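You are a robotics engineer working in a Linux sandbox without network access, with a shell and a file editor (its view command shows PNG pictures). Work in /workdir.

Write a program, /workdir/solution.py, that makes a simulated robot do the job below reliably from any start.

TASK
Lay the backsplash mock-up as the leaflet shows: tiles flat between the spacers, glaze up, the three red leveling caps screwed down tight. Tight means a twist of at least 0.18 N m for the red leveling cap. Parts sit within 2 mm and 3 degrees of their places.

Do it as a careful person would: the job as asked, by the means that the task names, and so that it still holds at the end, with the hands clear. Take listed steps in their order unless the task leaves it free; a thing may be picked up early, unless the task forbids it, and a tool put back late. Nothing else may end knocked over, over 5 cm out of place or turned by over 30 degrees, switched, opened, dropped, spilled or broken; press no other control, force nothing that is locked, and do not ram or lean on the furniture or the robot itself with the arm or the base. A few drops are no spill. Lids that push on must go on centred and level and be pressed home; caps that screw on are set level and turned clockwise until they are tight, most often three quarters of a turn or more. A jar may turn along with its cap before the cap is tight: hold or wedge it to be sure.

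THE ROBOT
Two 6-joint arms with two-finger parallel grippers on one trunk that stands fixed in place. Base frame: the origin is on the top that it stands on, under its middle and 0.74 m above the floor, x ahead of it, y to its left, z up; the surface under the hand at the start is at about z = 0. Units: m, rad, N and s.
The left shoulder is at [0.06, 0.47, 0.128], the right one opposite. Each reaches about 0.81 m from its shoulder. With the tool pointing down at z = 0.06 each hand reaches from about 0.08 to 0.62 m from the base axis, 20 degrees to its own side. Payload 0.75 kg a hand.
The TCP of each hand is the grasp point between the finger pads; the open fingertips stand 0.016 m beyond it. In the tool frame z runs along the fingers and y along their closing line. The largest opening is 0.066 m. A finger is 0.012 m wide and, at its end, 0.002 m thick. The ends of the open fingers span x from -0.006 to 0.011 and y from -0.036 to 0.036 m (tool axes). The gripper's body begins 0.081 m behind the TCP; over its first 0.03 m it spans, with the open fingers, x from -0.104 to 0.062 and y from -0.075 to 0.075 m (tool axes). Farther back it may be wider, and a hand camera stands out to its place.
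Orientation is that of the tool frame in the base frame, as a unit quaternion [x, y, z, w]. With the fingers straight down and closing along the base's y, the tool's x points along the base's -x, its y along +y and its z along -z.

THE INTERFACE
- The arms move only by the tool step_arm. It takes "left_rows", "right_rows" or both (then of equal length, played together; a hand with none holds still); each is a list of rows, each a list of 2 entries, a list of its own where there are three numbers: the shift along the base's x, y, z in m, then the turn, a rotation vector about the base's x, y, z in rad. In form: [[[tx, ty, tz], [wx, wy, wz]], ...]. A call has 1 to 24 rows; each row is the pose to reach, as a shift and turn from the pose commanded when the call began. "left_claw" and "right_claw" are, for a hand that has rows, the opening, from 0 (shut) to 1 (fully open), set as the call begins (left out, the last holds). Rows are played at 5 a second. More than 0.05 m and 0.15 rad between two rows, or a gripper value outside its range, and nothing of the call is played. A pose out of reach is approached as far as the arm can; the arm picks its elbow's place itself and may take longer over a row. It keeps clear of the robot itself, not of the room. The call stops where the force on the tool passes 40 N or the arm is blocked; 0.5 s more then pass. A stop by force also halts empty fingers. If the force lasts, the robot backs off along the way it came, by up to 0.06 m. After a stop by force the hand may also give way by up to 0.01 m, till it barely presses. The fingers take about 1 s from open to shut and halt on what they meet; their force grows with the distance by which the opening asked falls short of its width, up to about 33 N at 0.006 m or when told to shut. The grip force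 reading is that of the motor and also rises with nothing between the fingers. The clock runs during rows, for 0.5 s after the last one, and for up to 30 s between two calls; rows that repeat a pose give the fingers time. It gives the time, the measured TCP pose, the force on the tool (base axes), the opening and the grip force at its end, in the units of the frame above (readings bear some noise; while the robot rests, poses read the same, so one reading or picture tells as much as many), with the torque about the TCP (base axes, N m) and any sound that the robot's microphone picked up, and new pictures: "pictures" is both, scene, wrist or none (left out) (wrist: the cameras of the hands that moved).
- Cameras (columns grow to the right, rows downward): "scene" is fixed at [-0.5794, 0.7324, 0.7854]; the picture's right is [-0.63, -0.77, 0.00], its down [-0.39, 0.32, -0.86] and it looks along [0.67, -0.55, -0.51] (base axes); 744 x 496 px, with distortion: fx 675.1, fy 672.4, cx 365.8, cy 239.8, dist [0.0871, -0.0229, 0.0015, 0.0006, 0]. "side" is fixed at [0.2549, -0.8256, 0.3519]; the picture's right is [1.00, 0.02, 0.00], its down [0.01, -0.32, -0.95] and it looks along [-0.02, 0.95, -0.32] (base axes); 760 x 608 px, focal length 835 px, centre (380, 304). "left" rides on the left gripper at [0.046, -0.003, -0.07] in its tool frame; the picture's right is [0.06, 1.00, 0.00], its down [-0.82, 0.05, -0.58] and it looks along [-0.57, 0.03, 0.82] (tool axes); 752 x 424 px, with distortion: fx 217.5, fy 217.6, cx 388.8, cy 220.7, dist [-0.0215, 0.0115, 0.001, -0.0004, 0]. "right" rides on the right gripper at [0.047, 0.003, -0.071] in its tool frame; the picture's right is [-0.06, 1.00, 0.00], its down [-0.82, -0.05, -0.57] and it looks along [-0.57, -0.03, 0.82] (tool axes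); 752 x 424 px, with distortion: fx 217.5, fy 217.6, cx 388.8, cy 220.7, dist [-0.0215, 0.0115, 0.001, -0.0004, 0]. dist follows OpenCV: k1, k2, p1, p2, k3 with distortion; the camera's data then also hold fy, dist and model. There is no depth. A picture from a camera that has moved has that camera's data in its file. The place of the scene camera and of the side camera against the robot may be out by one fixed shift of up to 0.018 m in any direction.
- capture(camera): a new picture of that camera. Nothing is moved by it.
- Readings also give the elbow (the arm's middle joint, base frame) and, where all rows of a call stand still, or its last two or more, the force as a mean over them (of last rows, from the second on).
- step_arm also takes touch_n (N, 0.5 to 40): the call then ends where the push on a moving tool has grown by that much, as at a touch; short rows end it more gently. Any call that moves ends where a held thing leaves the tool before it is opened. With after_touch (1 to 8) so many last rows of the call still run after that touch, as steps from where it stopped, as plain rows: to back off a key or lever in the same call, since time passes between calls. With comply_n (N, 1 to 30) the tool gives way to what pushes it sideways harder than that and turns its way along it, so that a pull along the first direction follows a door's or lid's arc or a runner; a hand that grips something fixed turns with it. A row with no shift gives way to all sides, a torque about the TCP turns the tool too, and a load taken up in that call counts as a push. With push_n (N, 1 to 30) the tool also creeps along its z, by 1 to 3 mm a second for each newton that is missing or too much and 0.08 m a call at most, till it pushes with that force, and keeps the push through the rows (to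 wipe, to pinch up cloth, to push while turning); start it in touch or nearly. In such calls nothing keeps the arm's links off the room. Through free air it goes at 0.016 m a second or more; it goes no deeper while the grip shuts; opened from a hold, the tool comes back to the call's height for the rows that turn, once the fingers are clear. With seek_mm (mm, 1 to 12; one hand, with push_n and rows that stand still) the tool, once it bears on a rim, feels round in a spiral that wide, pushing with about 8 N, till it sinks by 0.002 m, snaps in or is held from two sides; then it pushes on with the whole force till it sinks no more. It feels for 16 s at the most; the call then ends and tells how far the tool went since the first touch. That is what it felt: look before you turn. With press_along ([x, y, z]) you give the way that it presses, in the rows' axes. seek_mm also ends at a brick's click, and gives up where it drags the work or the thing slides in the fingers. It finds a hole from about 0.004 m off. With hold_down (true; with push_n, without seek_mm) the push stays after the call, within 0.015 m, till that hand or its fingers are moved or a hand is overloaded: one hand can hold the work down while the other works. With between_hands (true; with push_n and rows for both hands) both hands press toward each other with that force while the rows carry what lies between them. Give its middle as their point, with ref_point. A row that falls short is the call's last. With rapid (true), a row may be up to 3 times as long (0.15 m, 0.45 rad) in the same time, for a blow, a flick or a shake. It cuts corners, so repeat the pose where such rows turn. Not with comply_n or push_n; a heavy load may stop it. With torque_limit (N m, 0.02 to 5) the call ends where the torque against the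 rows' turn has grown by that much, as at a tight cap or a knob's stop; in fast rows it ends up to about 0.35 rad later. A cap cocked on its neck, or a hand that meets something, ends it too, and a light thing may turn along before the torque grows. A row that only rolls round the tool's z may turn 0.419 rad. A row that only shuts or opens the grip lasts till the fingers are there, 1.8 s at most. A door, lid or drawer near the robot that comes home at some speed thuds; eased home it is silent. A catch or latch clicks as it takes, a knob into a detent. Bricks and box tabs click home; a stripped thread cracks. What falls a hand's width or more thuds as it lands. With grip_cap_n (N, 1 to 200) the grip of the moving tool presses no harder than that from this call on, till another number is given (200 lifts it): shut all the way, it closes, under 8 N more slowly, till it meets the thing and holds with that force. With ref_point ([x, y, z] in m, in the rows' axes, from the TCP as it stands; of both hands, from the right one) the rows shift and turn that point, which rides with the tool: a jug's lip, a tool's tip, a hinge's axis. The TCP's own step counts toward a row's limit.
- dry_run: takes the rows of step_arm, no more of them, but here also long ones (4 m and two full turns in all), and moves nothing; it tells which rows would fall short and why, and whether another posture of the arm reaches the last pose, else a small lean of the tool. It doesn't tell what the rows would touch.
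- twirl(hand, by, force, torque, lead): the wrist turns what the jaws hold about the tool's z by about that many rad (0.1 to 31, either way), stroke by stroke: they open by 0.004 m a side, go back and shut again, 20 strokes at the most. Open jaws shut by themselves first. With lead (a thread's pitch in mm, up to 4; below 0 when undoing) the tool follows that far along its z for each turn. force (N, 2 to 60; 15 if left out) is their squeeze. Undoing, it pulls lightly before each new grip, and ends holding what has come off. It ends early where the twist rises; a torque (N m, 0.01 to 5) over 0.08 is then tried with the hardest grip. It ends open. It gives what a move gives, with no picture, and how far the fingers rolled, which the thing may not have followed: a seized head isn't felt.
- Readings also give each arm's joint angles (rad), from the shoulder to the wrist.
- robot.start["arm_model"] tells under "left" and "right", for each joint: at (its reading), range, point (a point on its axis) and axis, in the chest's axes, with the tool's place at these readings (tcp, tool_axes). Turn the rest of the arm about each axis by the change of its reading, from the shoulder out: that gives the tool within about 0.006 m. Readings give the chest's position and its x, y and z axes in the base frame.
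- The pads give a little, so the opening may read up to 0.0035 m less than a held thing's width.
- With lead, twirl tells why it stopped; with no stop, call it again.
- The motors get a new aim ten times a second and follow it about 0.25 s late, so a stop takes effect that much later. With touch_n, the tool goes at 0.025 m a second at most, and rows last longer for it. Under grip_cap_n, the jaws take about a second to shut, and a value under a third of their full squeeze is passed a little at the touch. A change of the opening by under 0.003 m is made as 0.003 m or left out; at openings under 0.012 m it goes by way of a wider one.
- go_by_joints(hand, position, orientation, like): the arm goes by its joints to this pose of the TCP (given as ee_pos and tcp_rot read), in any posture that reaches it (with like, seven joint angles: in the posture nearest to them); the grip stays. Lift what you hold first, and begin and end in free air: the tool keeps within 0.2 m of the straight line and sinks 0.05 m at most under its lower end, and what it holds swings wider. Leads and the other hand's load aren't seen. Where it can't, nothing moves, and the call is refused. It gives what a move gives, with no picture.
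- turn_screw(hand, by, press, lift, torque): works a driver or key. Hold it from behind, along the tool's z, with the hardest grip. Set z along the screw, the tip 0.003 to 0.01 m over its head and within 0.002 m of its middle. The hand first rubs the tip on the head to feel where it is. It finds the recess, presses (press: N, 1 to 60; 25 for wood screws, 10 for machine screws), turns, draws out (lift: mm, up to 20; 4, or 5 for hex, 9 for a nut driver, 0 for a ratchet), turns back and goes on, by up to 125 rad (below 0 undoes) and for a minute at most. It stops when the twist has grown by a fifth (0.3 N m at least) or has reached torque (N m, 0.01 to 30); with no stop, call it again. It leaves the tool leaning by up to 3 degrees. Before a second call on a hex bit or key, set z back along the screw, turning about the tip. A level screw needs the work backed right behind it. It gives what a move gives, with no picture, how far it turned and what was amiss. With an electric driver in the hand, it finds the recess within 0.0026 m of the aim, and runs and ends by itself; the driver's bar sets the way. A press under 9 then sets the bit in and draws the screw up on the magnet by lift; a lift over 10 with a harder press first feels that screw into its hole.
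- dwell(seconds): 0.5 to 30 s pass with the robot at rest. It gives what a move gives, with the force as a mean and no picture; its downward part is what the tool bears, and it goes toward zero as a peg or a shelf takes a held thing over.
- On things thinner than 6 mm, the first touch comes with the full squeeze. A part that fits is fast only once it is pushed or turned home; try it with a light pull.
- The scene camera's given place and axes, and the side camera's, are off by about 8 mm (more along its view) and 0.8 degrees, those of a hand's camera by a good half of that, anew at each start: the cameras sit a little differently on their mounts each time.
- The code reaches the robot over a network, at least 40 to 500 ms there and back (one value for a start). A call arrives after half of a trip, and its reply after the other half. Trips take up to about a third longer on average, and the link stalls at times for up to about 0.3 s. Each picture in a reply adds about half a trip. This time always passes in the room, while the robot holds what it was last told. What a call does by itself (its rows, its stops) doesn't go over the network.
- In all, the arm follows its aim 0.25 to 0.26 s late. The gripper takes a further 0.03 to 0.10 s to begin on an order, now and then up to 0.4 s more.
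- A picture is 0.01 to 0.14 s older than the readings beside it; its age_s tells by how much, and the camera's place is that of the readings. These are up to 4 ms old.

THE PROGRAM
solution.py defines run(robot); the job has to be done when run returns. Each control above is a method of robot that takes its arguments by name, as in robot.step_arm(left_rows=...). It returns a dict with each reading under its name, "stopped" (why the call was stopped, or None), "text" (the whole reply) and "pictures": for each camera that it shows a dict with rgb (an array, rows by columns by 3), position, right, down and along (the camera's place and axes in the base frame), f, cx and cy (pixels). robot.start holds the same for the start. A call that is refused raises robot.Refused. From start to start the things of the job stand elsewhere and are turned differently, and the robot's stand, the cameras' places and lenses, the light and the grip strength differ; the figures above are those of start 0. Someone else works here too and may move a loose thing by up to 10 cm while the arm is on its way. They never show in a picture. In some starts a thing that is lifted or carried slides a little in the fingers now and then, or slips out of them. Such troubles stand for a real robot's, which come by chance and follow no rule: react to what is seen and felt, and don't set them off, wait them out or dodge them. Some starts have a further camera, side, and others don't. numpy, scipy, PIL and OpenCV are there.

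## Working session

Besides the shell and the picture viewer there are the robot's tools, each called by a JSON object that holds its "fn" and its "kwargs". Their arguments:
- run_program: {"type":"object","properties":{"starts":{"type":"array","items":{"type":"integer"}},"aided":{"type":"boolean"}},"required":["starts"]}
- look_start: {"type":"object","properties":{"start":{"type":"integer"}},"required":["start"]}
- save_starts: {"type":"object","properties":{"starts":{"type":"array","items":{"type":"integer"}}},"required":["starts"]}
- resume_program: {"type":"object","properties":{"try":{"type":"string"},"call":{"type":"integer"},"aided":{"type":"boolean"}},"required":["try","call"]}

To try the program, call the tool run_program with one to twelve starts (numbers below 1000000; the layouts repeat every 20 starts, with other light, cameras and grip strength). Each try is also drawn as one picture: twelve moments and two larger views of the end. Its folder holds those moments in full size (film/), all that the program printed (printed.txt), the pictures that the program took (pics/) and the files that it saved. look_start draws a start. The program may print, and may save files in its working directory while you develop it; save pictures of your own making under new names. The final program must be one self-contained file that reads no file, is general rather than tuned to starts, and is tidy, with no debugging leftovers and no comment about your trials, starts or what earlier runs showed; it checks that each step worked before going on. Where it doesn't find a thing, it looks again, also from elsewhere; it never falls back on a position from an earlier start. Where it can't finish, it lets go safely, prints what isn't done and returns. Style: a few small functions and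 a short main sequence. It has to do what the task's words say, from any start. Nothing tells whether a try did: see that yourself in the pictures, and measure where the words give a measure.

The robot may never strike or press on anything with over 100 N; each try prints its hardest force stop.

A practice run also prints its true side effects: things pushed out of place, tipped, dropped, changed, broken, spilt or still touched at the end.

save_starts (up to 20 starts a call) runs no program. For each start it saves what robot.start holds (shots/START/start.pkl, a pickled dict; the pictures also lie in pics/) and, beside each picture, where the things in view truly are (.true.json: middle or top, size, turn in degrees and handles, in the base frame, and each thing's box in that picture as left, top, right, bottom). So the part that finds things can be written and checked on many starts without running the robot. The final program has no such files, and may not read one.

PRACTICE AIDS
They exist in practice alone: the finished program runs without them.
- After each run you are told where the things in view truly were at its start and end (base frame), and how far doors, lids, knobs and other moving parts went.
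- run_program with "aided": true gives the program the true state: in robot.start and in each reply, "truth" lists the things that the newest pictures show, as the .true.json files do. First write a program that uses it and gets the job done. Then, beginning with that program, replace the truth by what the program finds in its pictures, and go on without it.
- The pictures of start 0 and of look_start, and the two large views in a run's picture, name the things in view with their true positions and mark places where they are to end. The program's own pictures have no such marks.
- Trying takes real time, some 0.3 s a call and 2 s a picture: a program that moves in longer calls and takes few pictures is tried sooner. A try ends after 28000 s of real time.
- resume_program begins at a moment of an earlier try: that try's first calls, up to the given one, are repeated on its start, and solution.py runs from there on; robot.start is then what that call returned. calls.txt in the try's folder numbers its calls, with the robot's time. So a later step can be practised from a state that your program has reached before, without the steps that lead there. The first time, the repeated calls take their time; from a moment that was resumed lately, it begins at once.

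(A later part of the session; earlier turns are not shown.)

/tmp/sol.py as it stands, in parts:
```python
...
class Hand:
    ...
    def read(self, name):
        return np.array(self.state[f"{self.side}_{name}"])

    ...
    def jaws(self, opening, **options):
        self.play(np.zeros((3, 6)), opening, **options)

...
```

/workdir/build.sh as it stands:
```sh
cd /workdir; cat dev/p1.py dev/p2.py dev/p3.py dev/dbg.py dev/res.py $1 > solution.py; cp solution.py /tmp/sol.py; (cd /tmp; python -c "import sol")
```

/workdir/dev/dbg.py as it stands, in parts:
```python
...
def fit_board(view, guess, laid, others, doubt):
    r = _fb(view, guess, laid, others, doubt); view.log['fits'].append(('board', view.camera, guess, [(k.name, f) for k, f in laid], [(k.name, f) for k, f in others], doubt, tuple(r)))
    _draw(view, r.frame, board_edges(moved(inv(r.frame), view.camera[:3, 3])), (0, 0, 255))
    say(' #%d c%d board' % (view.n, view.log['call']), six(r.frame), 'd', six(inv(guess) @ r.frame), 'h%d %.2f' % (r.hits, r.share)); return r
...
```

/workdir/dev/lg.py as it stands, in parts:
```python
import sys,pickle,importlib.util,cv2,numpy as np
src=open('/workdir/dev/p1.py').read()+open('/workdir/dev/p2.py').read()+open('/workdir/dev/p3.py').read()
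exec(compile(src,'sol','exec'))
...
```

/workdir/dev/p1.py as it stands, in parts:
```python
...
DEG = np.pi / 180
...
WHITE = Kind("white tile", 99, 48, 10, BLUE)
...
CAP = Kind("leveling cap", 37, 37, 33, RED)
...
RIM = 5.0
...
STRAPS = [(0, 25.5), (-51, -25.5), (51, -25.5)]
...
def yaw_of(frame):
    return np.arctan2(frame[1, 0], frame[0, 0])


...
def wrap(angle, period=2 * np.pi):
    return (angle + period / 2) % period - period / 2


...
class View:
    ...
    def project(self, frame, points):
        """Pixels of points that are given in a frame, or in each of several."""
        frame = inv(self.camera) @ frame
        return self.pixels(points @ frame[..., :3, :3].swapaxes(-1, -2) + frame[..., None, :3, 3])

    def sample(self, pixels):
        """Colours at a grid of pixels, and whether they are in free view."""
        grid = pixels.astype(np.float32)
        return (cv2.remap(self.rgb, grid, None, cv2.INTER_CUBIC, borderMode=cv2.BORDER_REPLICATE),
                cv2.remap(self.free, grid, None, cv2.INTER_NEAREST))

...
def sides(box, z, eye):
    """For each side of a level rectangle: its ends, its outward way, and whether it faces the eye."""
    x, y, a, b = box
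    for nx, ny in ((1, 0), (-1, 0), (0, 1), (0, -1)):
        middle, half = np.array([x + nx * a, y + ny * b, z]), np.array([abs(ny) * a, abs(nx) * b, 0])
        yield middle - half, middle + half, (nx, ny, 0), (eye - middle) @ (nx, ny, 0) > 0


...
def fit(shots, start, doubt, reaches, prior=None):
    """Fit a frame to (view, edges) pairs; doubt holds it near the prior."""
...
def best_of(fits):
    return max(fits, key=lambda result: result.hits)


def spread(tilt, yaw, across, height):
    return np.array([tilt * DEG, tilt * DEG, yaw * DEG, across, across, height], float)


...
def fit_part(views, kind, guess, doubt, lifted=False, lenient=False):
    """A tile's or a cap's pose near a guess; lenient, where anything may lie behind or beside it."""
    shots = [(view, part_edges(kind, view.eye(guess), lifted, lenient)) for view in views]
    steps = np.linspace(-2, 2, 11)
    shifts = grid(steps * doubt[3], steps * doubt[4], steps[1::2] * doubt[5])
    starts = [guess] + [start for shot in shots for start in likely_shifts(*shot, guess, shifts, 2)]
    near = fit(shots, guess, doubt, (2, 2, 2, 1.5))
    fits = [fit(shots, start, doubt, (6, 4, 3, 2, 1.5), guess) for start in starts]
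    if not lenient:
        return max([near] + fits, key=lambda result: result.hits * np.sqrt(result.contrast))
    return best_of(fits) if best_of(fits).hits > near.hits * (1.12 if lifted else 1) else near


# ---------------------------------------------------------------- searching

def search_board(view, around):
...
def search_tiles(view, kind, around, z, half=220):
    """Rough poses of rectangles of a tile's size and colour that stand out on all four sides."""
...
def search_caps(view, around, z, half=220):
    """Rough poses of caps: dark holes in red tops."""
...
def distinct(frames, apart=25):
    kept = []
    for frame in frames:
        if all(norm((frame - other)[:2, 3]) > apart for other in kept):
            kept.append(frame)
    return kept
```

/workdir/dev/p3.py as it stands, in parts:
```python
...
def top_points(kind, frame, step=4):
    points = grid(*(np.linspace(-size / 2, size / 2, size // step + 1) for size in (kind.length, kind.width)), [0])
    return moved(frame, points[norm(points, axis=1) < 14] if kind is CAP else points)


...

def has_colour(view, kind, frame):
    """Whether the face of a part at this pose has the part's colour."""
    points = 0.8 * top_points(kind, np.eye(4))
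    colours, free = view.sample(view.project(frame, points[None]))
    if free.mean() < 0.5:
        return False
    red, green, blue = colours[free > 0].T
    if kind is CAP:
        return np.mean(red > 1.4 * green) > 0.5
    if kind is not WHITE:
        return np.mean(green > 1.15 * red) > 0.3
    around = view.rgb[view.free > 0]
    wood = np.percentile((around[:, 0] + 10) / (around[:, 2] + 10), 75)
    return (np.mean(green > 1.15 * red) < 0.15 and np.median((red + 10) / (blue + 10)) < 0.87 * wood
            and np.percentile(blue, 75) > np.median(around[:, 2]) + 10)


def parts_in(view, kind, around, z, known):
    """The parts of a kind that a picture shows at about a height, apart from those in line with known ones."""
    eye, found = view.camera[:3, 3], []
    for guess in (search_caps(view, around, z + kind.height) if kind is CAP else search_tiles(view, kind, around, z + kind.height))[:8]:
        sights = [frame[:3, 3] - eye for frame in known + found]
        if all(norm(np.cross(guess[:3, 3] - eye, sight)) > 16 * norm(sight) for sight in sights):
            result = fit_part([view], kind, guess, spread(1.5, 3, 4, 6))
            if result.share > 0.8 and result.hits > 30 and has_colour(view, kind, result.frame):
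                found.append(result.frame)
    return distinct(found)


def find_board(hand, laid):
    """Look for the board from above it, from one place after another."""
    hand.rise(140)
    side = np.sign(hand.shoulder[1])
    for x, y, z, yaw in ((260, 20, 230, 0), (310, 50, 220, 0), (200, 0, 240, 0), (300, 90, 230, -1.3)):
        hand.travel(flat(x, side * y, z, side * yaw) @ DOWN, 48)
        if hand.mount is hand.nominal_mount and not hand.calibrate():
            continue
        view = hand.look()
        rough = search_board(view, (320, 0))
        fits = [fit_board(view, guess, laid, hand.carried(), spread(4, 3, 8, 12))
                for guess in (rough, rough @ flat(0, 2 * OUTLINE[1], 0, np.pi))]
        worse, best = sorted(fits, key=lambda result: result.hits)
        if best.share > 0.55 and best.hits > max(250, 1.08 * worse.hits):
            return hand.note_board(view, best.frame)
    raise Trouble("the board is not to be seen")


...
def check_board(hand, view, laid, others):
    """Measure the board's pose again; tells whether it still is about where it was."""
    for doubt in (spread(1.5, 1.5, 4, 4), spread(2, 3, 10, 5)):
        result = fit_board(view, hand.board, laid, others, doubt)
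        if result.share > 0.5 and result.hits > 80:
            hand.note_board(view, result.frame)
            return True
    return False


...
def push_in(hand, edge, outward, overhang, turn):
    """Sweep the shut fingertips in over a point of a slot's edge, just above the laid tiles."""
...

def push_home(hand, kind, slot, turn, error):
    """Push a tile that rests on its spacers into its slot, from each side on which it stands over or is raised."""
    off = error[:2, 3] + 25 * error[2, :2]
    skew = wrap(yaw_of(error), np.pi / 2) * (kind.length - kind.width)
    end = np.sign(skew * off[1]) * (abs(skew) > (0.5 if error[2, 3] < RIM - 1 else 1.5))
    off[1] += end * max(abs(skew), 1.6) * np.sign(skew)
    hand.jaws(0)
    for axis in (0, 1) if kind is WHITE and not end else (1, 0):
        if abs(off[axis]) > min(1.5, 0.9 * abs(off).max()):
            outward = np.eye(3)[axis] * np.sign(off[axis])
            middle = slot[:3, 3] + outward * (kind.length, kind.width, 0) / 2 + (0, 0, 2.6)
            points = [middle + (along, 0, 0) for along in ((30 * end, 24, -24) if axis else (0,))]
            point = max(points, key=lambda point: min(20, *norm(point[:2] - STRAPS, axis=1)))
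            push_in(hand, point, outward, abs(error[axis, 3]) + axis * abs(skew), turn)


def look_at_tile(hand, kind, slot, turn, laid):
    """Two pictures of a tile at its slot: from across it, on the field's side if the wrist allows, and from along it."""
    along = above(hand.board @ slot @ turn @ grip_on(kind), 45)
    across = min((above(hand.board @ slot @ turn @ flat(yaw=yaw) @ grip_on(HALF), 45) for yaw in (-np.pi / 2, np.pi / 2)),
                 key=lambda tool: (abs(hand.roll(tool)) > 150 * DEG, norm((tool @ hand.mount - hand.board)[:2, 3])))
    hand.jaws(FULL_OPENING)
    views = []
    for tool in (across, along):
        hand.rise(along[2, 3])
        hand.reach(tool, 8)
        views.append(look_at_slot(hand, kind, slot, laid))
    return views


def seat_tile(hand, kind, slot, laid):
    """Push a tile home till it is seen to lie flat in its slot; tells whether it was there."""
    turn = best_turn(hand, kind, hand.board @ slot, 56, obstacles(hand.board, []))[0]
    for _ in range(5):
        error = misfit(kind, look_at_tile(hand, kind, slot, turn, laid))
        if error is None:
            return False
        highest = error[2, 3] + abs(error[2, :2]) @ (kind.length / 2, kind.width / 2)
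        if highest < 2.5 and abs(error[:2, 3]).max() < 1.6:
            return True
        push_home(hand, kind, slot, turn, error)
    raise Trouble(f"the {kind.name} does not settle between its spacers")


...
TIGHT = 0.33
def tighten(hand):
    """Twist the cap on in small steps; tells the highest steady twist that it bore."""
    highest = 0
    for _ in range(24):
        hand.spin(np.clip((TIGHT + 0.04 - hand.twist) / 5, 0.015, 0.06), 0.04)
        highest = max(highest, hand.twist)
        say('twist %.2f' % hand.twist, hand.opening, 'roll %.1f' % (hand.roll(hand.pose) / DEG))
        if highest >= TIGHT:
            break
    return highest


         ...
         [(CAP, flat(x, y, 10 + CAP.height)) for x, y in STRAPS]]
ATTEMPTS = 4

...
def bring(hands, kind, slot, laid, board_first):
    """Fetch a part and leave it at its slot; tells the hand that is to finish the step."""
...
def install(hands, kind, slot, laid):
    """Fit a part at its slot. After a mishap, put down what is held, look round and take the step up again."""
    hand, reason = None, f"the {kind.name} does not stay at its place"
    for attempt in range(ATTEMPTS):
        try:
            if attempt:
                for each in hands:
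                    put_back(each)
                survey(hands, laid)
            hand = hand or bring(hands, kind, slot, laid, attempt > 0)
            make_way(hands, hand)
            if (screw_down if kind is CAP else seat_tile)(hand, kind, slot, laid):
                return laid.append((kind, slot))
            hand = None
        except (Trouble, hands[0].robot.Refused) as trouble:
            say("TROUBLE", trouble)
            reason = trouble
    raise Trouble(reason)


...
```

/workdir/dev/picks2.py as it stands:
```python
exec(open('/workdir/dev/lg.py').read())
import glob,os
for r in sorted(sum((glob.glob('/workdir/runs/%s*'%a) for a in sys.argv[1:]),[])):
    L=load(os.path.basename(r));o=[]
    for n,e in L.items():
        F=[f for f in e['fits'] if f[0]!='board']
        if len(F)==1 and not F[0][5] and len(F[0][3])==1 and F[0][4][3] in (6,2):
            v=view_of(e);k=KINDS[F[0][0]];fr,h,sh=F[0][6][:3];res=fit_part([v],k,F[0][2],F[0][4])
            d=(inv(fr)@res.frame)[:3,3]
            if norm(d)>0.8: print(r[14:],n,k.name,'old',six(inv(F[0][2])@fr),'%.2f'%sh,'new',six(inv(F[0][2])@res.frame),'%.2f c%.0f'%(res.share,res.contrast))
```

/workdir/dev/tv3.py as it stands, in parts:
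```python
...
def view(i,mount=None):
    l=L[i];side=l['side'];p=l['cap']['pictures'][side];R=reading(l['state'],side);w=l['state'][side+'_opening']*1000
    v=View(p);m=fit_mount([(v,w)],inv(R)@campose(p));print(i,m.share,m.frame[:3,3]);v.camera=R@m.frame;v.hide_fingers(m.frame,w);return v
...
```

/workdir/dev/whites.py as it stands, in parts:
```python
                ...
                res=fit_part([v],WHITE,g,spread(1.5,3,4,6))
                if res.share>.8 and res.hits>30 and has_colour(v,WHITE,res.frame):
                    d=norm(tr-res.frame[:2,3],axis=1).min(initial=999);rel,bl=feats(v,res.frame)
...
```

```bash
cd /workdir && python - <<'EOF'
s=open('dev/p1.py').read()
old=s[s.index('    fits = [fit(shots, start, doubt, (6, 4, 3, 2, 1.5), guess) for start in starts]\n    if not lenient'):s.index('# ---------------------------------------------------------------- searching')]
new='''    fits = [fit(shots, start, doubt, (6, 4, 3, 2, 1.5), guess) for start in starts]
    if lenient:
        return best_of(fits) if best_of(fits).hits > near.hits * (1.12 if lifted else 1) else near
    sharpest = max(result.contrast for result in [near] + fits)
    return best_of(result for result in [near] + fits if result.contrast >= 0.85 * sharpest)


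'''
s=s.replace(old,new)
open('dev/p1.py','w').write(s)

s=open('dev/p3.py').read()
old=s[s.index('def has_colour('):s.index('def find_board(')]
new='''def has_colour(view, kind, frame):
    """Whether the face of a part at this pose has the part's colour; a white one outshines what is around it."""
    colours, free = view.sample(view.project(frame, 0.8 * top_points(kind, np.eye(4))[None]))
    if free.mean() < 0.5:
        return False
    red, green, _ = colours[free > 0].T
    if kind is not WHITE:
        return np.mean(red > 1.4 * green) > 0.5 if kind is CAP else np.mean(green > 1.15 * red) > 0.3
    bright_sides = 0
    for start, end, outward, _ in sides((0, 0, kind.length / 2, kind.width / 2), 0, 0):
        bands = np.linspace(start, end, 12)[1:-1] + np.outer((-6, 10), outward)[:, None]
        inner, outer = view.sample(view.project(frame, bands))[0][..., 2]
        bright_sides += np.mean(inner > 1.15 * outer) > 0.5
    return bright_sides >= 3 and np.mean(green > 1.15 * red) < 0.15


def parts_in(view, kind, around, z, known):
    """The parts of a kind that a picture shows at about a height, apart from those in line with known ones."""
    eye, top, found = view.camera[:3, 3], z + kind.height, []
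    for guess in (search_caps(view, around, top) if kind is CAP else search_tiles(view, kind, around, top))[:8]:
        sights = [frame[:3, 3] - eye for frame in known + found]
        if all(norm(np.cross(guess[:3, 3] - eye, sight)) > 16 * norm(sight) for sight in sights):
            result = fit_part([view], kind, guess, spread(1.5, 3, 4, 6))
            if result.share > 0.8 and result.hits > 30 and abs(result.frame[2, 3] - top) < 14 and has_colour(view, kind, result.frame):
                found.append(result.frame)
    return distinct(found)


'''
s=s.replace(old,new)
s=s.replace("if result.share > 0.5 and result.hits > 80:","if result.share > 0.5 and result.hits > 35:")
old=s[s.index('def push_home('):s.index('def look_at_tile(')]
new='''def push_home(hand, kind, slot, turn, error):
    """Push a tile into its slot from each side on which it stands over or is raised; square it first if it is askew."""
    off = error[:2, 3] + 25 * error[2, :2]
    skew = wrap(yaw_of(error), np.pi / 2) * kind.length / 2
    dipped = error[2, 3] < RIM - 1
    off[1] += dipped * (abs(off[0]) > abs(off[1])) * np.sign(off[0]) * skew
    askew = abs(skew) > (0.5 if dipped else 1.5)
    hand.jaws(0)
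    for axis in (0, 1) if kind is WHITE and not askew else (1, 0):
        if abs(off[axis]) > min(1.5, 0.9 * abs(off).max()) or axis and askew:
            outward = np.eye(3)[axis] * np.sign(off[axis])
            middle = slot[:3, 3] + outward * (kind.length, kind.width, 0) / 2 + (0, 0, 1.9 if dipped else 2.6)
            shares = (0.3 * askew * np.sign(skew * off[1]), 0.24, -0.24) if axis else (0,)
            points = [middle + (share * kind.length, 0, 0) for share in shares]
            point = max(points, key=lambda point: min(20, *norm(point[:2] - STRAPS, axis=1)))
            push_in(hand, point, outward, abs(error[axis, 3]) + axis * abs(skew), turn)


'''
s=s.replace(old,new)
old=s[s.index('        highest = error[2, 3] + abs(error[2, :2])'):s.index('            return True\n        push_home')]
new='''        if error[2, 3] < 1.5 and abs(error[:2, 3]).max() < 1.4 and abs(wrap(yaw_of(error), np.pi / 2)) < 1.5 * DEG:
'''
s=s.replace(old,new)
s=s.replace("bring(hands, kind, slot, laid, attempt > 0)","bring(hands, kind, slot, laid, attempt % 2 == 1)")
s=s.replace("ATTEMPTS = 4","ATTEMPTS = 5")
open('dev/p3.py','w').write(s)
EOF
sed -i 's/tuple(r))/tuple(r)[:3])/g' dev/dbg.py
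python dev/picks2.py 022 021; sed -i 's/if res.share>.8 and res.hits>30 and has_colour/if res.share>.8 and res.hits>30 and abs(res.frame[2,3]-z-10)<14 and has_colour/' dev/whites.py; python dev/whites.py 022 | cut -c1-100; awk -F'[][]' '$2>=865 && $2<=920' runs/022_start36/say.txt | cut -c1-140;  awk -F'[][]' '$2>=800 && $2<=840' runs/022_start20/say.txt | cut -c1-140
```

```text
022_start26 62 white tile old [-8.3 -0.3 11.0  0.8 -0.7  1.0] 0.99 new [ 2.1  1.9 -1.7  0.4 -0.1  1.0] 0.97 c44
022_start20 true carrier 9 contrast [47.9 48.4 50.0] rel0 [17.7 17.9 18.2] rel1 [18.8 18.8 18.8]
022_start23 true carrier 13 contrast [50.8 59.4 60.2] rel0 [17.7 18.1 18.5] rel1 [18.6 19.0 19.1]
  FALSE 022_start24 87 [ 359.8 -361.4   36.4  179.2] 0.81 c21 [12.8 13.5 13.7 23.6] [147.9 181.9 187
  FALSE 022_start24 104 [ 360.1 -361.5   36.5   -0.8] 0.81 c18 [12.8 13.3 13.7 23.1] [130.9 159.0 16
  FALSE 022_start24 121 [ 359.3 -361.2   36.3   -0.7] 0.82 c19 [12.3 13.5 13.6 23.2] [143.6 170.5 17
022_start24 true carrier 13 contrast [48.8 55.5 55.8] rel0 [18.2 18.7 18.7] rel1 [19.1 19.5 19.6]
022_start26 true carrier 11 contrast [54.8 54.8 55.0] rel0 [17.7 18.6 18.6] rel1 [19.0 19.2 19.2]
022_start26 true board 12 contrast [45.6 48.8 49.8] rel0 [9.3 9.7 9.8] rel1 [14.7 14.7 14.7]
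  FALSE 022_start27 47 [ 377.3 -350.3   30.1    6.6] 0.81 c14 [11.9 12.8 15.5 22.1] [159.1 188.0 193
  FALSE 022_start27 101 [ 376.8 -351.7   32.1    7.2] 0.82 c14 [11.7 12.9 14.7 21.2] [153.4 182.4 18
022_start27 true carrier 14 contrast [36.3 42.0 42.7] rel0 [15.6 16.1 16.2] rel1 [16.2 16.2 16.6]
022_start27 true board 4 contrast [29.0 46.2 49.8] rel0 [10.0 10.0 10.0] rel1 [16.4 16.6 16.8]
022_start29 true carrier 9 contrast [62.6 64.1 64.7] rel0 [18.5 18.6 18.6] rel1 [19.5 19.7 19.8]
022_start29 true board 9 contrast [36.7 51.3 52.6] rel0 [ 9.9 10.0 10.0] rel1 [14.4 15.0 15.0]
  FALSE 022_start31 111 [ 346.0 -365.2   37.4  177.8] 0.81 c16 [11.6 13.0 13.8 25.1] [143.3 164.9 16
022_start31 true carrier 12 contrast [52.5 52.8 53.9] rel0 [18.2 19.0 19.4] rel1 [19.1 19.5 19.6]
022_start33 true carrier 32 contrast [37.3 38.4 38.7] rel0 [18.1 18.3 18.6] rel1 [19.1 19.2 19.2]
  FALSE 022_start34 72 [420.6 367.4  21.2  78.6] 0.80 c21 [16.3 18.9 21.3] [105.9 236.6 244.2]
022_start34 true carrier 7 contrast [44.7 46.1 46.3] rel0 [16.9 16.9 17.2] rel1 [17.5 17.9 17.9]
022_start34 true board 2 contrast [52.2 56.9] rel0 [9.5 9.7] rel1 [14.4 15.1]
  FALSE 022_start35 89 [ 350.0 -367.6   36.1  177.1] 0.80 c17 [11.7 13.5 14.7 26.5] [116.7 138.4 142
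  FALSE 022_start35 106 [ 349.7 -368.6   35.6  177.2] 0.81 c19 [11.8 13.3 14.8 25.2] [126.8 149.1 15
  FALSE 022_start35 118 [ 348.6 -370.5   33.7   -2.6] 0.80 c18 [10.1 13.4 14.5 27.2] [121.8 141.6 14
022_start35 true carrier 13 contrast [47.3 48.7 50.0] rel0 [18.3 18.8 19.1] rel1 [19.7 19.8 19.9]
  FALSE 022_start36 2 [227.4 213.3  52.0  82.6] 0.98 c30 [15.5 18.9 22.8 26.0] [248.5 254.8 255.0]
022_start36 true carrier 12 contrast [46.6 46.9 47.2] rel0 [18.1 18.4 18.7] rel1 [19.0 19.2 19.2]
022_start36 true board 8 contrast [25.9 28.8 36.2] rel0 [ 6.5  9.4 10.0] rel1 [12.2 12.5 14.4]
  FALSE 022_start38 83 [ 373.9 -365.2   35.1    0.0] 0.82 c15 [11.4 13.8 14.4 26.7] [131.4 152.9 157
  FALSE 022_start38 100 [ 373.7 -366.4   34.1    0.2] 0.81 c15 [11.4 13.8 14.5 25.7] [140.3 162.7 16
  FALSE 022_start38 111 [ 371.9 -365.8   35.9    0.4] 0.83 c15 [11.3 13.8 14.5 25.0] [136.5 154.1 15
022_start38 true carrier 12 contrast [56.6 56.9 57.4] rel0 [18.1 18.3 18.6] rel1 [18.9 19.1 19.2]
[866]  #99 c508 board [315.9  25.0  29.9  -0.0   0.1   0.8] d [-0.5 -0.3 -0.1 -0.0  0.1 -0.1] h394 0.74
[866]    true [-0.0 -0.2  0.0] -29.1 0
[866]  #99 c508 leveling cap [ 0.1 -0.1 -0.1  0.4  0.2  0.0] d [ 0.1 -0.1 -0.1  0.4  0.2  0.0] h66 1.00
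[866]  #99 c508 leveling cap [ 0.1 -0.2  0.1  0.4  0.1  0.0] d [ 0.1 -0.2 -3.9  0.4  0.1  0.0] h66 1.00
[866] misfit [ 0.1 -0.1 -0.1  0.4  0.2  0.0] 1.00
[866] ===== leveling cap [ 51.0 -25.5] [582.9 577.0]
[866] SNAP 508
[874]  #100 c512 leveling cap [ 271.2 -310.9   39.4    0.1    0.0   -0.0] d [ 2.2 -0.9 -7.6  0.1  0.0 -0.0] h71 1.00
[874] pick right leveling cap 0.0
[878]  #101 c515 leveling cap [ 272.3 -311.1   42.2    0.2   -0.3   30.0] d [ 0.8 -0.7  2.8 -0.0 -0.4  0.0] h66 1.00
[881]  #102 c518 leveling cap [ 272.3 -311.1   42.2    0.2   -0.3   30.0] d [0.0 0.0 0.0 0.0 0.0 0.0] h0 0.00
[881] TROUBLE the leveling cap is not where it was seen
[893]  #103 c526 board [317.9  23.3  30.1  -0.2   0.3  -4.3] d [ 1.9 -0.6  0.1 -0.3  0.3 -1.3] h844 0.87
[893]  #103 c526 board [317.9  23.3  30.2   0.2   0.3 175.7] d [-1.9 -8.9  0.2 -0.2 -0.3 -1.3] h552 0.60
[900]  #104 c529 board [315.3  27.2  30.3   0.2  -0.0  -0.3] d [-0.7 -0.8  0.3  0.2 -0.0 -0.3] h794 0.87
[900]  #104 c529 board [315.3  27.2  30.6   0.6   0.1 179.8] d [ 0.7 -8.7  0.6 -0.6 -0.1 -0.2] h557 0.59
[906]  #105 c532 leveling cap [ 325.8 -182.6   56.5   -1.1   -3.1    0.0] d [  8.8  -1.6 -12.5  -1.1  -3.1   0.0] h45 0.65
[906]  #105 c532 leveling cap [ 325.4 -239.7   34.3   -0.4   -0.5   -0.0] d [ 2.4 -1.7 -3.7 -0.4 -0.5 -0.0] h67 1.00
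[906]  #105 c532 leveling cap [ 336.7 -185.0   34.1    0.1   -0.3   -0.0] d [ 2.7 -0.0 -3.9  0.1 -0.3 -0.0] h70 1.00
[906]  #105 c532 green half tile [251.2  34.5  31.8   2.4  -0.4  -4.2] d [-2.8 -9.5 16.8  2.4 -0.4 -4.2] h123 0.99
[906] pick right leveling cap 0.0
[911]  #106 c535 leveling cap [ 334.1 -179.4   40.3    0.6   -0.4   60.0] d [ 3.6  5.1  6.2  0.2 -0.4 -0.0] h66 1.00
[913]  #107 c537 leveling cap [ 333.6 -179.9   41.5    0.8   -0.7   60.0] d [-0.7  0.2  1.3 -0.2 -0.3  0.0] h65 1.00
[916] miss [ 0.1 -0.2  1.4]
[920]  #108 c542 leveling cap [ 332.9 -181.1   55.9    0.4   -0.8   60.0] d [ 0.6 -0.1  1.7 -0.1  0.1 -0.0] h52 0.98
[920]  #108 c542 leveling cap [ 332.8 -181.3   56.3    0.7   -0.9   60.0] d [ 0.3 -0.1  2.1 -0.0 -0.1 -0.0] h52 0.98
[920] hold [ 0.4  0.1  3.0 -0.0 -0.2  0.0] 26.5 
[802] twist 0.18 25.8 roll 148.3
[802] twist 0.18 25.8 roll 145.9
[803] twist 0.23 25.8 roll 143.7
[804] twist 0.24 25.8 roll 142.5
[805] twist 0.27 25.8 roll 140.7
[806] twist 0.25 25.8 roll 139.6
[807] twist 0.26 25.8 roll 138.8
[808] twist 0.28 25.8 roll 137.4
[808] twist 0.25 25.5 roll 136.3
[809] twist 0.17 25.5 roll 133.9
[810] twist 0.09 25.2 roll 131.6
[811] twist 0.10 24.6 roll 128.5
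[812] twist 0.19 24.400000000000002 roll 125.6
[813] twist 0.20 24.400000000000002 roll 123.9
[814] twist 0.25 24.400000000000002 roll 122.5
[815] twist 0.10 23.8 roll 120.1
[816] twist 0.21 23.8 roll 117.4
[817] twist 0.25 23.5 roll 116.1
[818] twist -0.00 22.1 roll 113.7
[819] STOP left stopped in row 1 (left hand): the held thing left the tool; the commanded pose is now the measured one
[819] twist 0.04 0.0 roll 112.3
[820] twist 0.01 0.0 roll 109.2
[821] twist 0.05 0.0 roll 106.3
[822] twist 0.00 0.0 roll 102.6
[823] twist 0.03 0.0 roll 99.2
[823] turned [ 13.4 -13.4   6.4   1.0  -1.4 126.2] twist 0.03 0.0
[827]  #97 c538 board [296.5  14.6  30.0  -0.1  -0.1 -91.6] d [-1.6  0.3 -0.0  0.1 -0.1  0.0] h297 0.80
[827]    true [0.3 0.2 0.0] -37.0 0
[827]  #97 c538 leveling cap [-0.6 -0.3 -0.4  0.6  0.1  0.0] d [-0.6 -0.3 -0.4  0.6  0.1  0.0] h67 1.00
[827]  #97 c538 leveling cap [-0.5 -0.3 -0.3  0.6  0.2  0.0] d [-0.5 -0.3 -4.3  0.6  0.2  0.0] h67 1.00
[827] misfit [-0.6 -0.3 -0.4  0.6  0.1  0.0] 1.00
[833] twist 0.08 26.3 roll 147.3
[834] twist 0.22 26.0 roll 144.9
[835] twist 0.32 26.0 roll 143.9
[836] twist 0.27 26.0 roll 142.7
[837] twist 0.28 26.0 roll 142.0
[838] twist 0.28 26.0 roll 141.0
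[838] twist 0.33 26.0 roll 140.5
[839] twist 0.39 26.0 roll 139.6
[839] turned [ -0.9   0.3  -0.4  -0.5  -0.1 169.0] twist 0.39 26.0
```

```bash
cd /workdir && python - <<'EOF'
s=open('dev/p3.py').read()
s=s.replace('''    red, green, _ = colours[free > 0].T
''','''    red, green, blue = colours[free > 0].T
''')
s=s.replace('''    return bright_sides >= 3 and np.mean(green > 1.15 * red) < 0.15
''','''    around = view.rgb[view.free > 0] + 10
    wood = np.percentile(around[:, 0] / around[:, 2], 75)
    return bright_sides >= 3 and np.mean(green > 1.15 * red) < 0.15 and np.median((red + 10) / (blue + 10)) < 0.87 * wood
''')
s=s.replace('''    highest = 0
    for _ in range(24):
''','''    highest, width = 0, hand.opening
    for _ in range(24):
''')
s=s.replace('''        if highest >= TIGHT:
            break
    return highest
''','''        if highest >= TIGHT or hand.opening < width - 1:
            break
    return highest
''')
open('dev/p3.py','w').write(s)
EOF
python dev/whites.py 022 | grep FALSE | cut -c1-100; cat dev/holds.py; python dev/holds.py 022 | cut -c1-160 | head -50
```

```text
  FALSE 022_start34 72 [420.6 367.4  21.2  78.6] 0.80 c21 [16.3 18.9 21.3] [105.9 236.6 244.2]
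  FALSE 022_start36 2 [227.4 213.3  52.0  82.6] 0.98 c30 [15.5 18.9 22.8 26.0] [248.5 254.8 255.0]
import re,sys,glob,numpy as np
np.set_printoptions(suppress=True, linewidth=200, precision=1, floatmode='fixed')
for r in sorted(sum((glob.glob('/workdir/runs/%s_*'%a) for a in sys.argv[1:]),[])):
    last=None;n=0
    for l in open(r+'/say.txt'):
        if '] pick' in l: last=None;what=l.strip()[:40];n+=1
        m=re.search(r'hold \[(.*?)\] (\S+)',l)
        if m:
            h=np.array([float(x) for x in m.group(1).split()])
            if last is not None and (abs(h-last)>(1.5,1.5,1.8,3,3,3)).any(): print(r[14:],what,last,'->',h,m.group(2)[:4])
            last=h
        if 'SOUND' in l or 'TROUBLE' in l or 'STOP' in l: print(r[14:],l.strip()[:150])
022_start20 [398] pick right green half tile 0.0 [ 0.2  0.6  3.5  1.4 -2.2  0.6] -> [ 1.1  0.4  1.0  0.0  0.7 -0.4] 47.0
022_start20 [787] STOP left stopped in row 9 (left hand): the torque grew by the amount asked; the commanded pose is now the measured one
022_start20 [819] STOP left stopped in row 1 (left hand): the held thing left the tool; the commanded pose is now the measured one
022_start20 [941] STOP right stopped in row 8 (right hand): the torque grew by the amount asked; the commanded pose is now the measured one
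022_start20 [1058] STOP right stopped in row 8 (right hand): the torque grew by the amount asked; the commanded pose is now the measured one
022_start23 [1031] STOP left stopped in row 7 (left hand): the torque grew by the amount asked; the commanded pose is now the measured one
022_start23 [1154] STOP right stopped in row 17 (right hand): the torque grew by the amount asked; the commanded pose is now the measured one
022_start23 [1273] STOP right stopped in row 10 (right hand): the torque grew by the amount asked; the commanded pose is now the measured one
022_start24 [920] STOP left stopped in row 8 (left hand): the torque grew by the amount asked; the commanded pose is now the measured one
022_start24 [1087] STOP left stopped in row 9 (left hand): the torque grew by the amount asked; the commanded pose is now the measured one
022_start24 [1203] STOP right stopped in row 8 (right hand): the torque grew by the amount asked; the commanded pose is now the measured one
022_start26 [69] pick right white tile 0.0 [ 1.9 -0.0  1.1 -0.8  0.0 -0.7] -> [ 2.1  0.6 -1.6 -0.7  1.7 -0.4] 47.1
022_start26 [506] TROUBLE the white tile is not in the fingers
022_start26 [549] TROUBLE the white tile is not in the fingers
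022_start26 [592] TROUBLE the white tile is not in the fingers
022_start26 [639] STOP left stopped in row 2 (left hand): the force on the tool passed its limit at 40 N (the readings are from after the stop); the commanded p
022_start26 [639] TROUBLE the fingers do not get down beside the white tile
022_start27 [66] pick right white tile 0.0 [-0.7 -0.2  1.6 -0.0  2.5 -0.0] -> [ 2.0 -0.6  1.9 -1.1  1.1 -0.0] 47.1
022_start27 [704] STOP right stopped in row 8 (right hand): the torque grew by the amount asked; the commanded pose is now the measured one
022_start27 [822] STOP right stopped in row 8 (right hand): the torque grew by the amount asked; the commanded pose is now the measured one
022_start27 [934] STOP right stopped in row 8 (right hand): the torque grew by the amount asked; the commanded pose is now the measured one
022_start29 [512] TROUBLE the green half tile does not settle between its spacers
022_start29 [662] TROUBLE the green half tile does not settle between its spacers
022_start29 [816] TROUBLE the green half tile does not settle between its spacers
022_start29 [969] TROUBLE the green half tile does not settle between its spacers
022_start31 [71] pick right white tile 0.0 [-0.9 -0.0  1.2 -0.4  0.2  0.5] -> [-1.0 -0.1  2.2 -0.5  6.8  0.7] 47.1
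022_start31 [860] STOP left stopped in row 8 (left hand): the torque grew by the amount asked; the commanded pose is now the measured one
022_start31 [970] STOP right stopped in row 8 (right hand): the torque grew by the amount asked; the commanded pose is now the measured one
022_start31 [1087] STOP right stopped in row 8 (right hand): the torque grew by the amount asked; the commanded pose is now the measured one
022_start33 [47] TROUBLE the board is not where it was
022_start33 [123] TROUBLE the board is not where it was
022_start33 [198] TROUBLE the board is not where it was
022_start33 [276] TROUBLE the board is not where it was
022_start34 [284] pick right green half tile 0.0 [-0.4 -0.2  1.8 -0.8  1.1 -0.0] -> [ 1.4 -0.3  1.9 -1.4  0.9 -0.4] 47.1
022_start34 [851] STOP left stopped in row 8 (left hand): the torque grew by the amount asked; the commanded pose is now the measured one
022_start34 [1000] STOP left stopped in row 9 (left hand): the torque grew by the amount asked; the commanded pose is now the measured one
022_start34 [1114] STOP right stopped in row 8 (right hand): the torque grew by the amount asked; the commanded pose is now the measured one
022_start35 [1011] STOP left stopped in row 8 (left hand): the torque grew by the amount asked; the commanded pose is now the measured one
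022_start35 [1167] STOP right stopped in row 11 (right hand): the torque grew by the amount asked; the commanded pose is now the measured one
022_start35 [1293] STOP right stopped in row 9 (right hand): the torque grew by the amount asked; the commanded pose is now the measured one
022_start36 [492] pick left white tile 0.0 [ 1.2 -0.2  2.0  0.2 -1.3 -0.8] -> [ 1.2 -0.4  2.7 -2.9 -2.7 -1.1] 47.4
022_start36 [492] pick left white tile 0.0 [ 1.2 -0.4  2.7 -2.9 -2.7 -1.1] -> [ 1.7 -0.1  1.5  0.2 -4.9 -0.2] 47.4
022_start36 [540] pick right white tile 0.0 [ 0.0  0.1  0.4  0.5  0.5 -0.2] -> [ 1.5 -0.8 -2.5 -0.4 -2.5 -0.5] 47.4
022_start36 [850] STOP left stopped in row 8 (left hand): the torque grew by the amount asked; the commanded pose is now the measured one
022_start36 [881] TROUBLE the leveling cap is not where it was seen
022_start36 [998] STOP right stopped in row 9 (right hand): the torque grew by the amount asked; the commanded pose is now the measured one
022_start36 [1126] STOP right stopped in row 8 (right hand): the torque grew by the amount asked; the commanded pose is now the measured one
022_start38 [804] STOP left stopped in row 9 (left hand): the torque grew by the amount asked; the commanded pose is now the measured one
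022_start38 [920] STOP right stopped in row 8 (right hand): the torque grew by the amount asked; the commanded pose is now the measured one
022_start38 [1033] STOP right stopped in row 8 (right hand): the torque grew by the amount asked; the commanded pose is now the measured one
```

```bash
cd /workdir && sh build.sh
```

```text
(no output)
```

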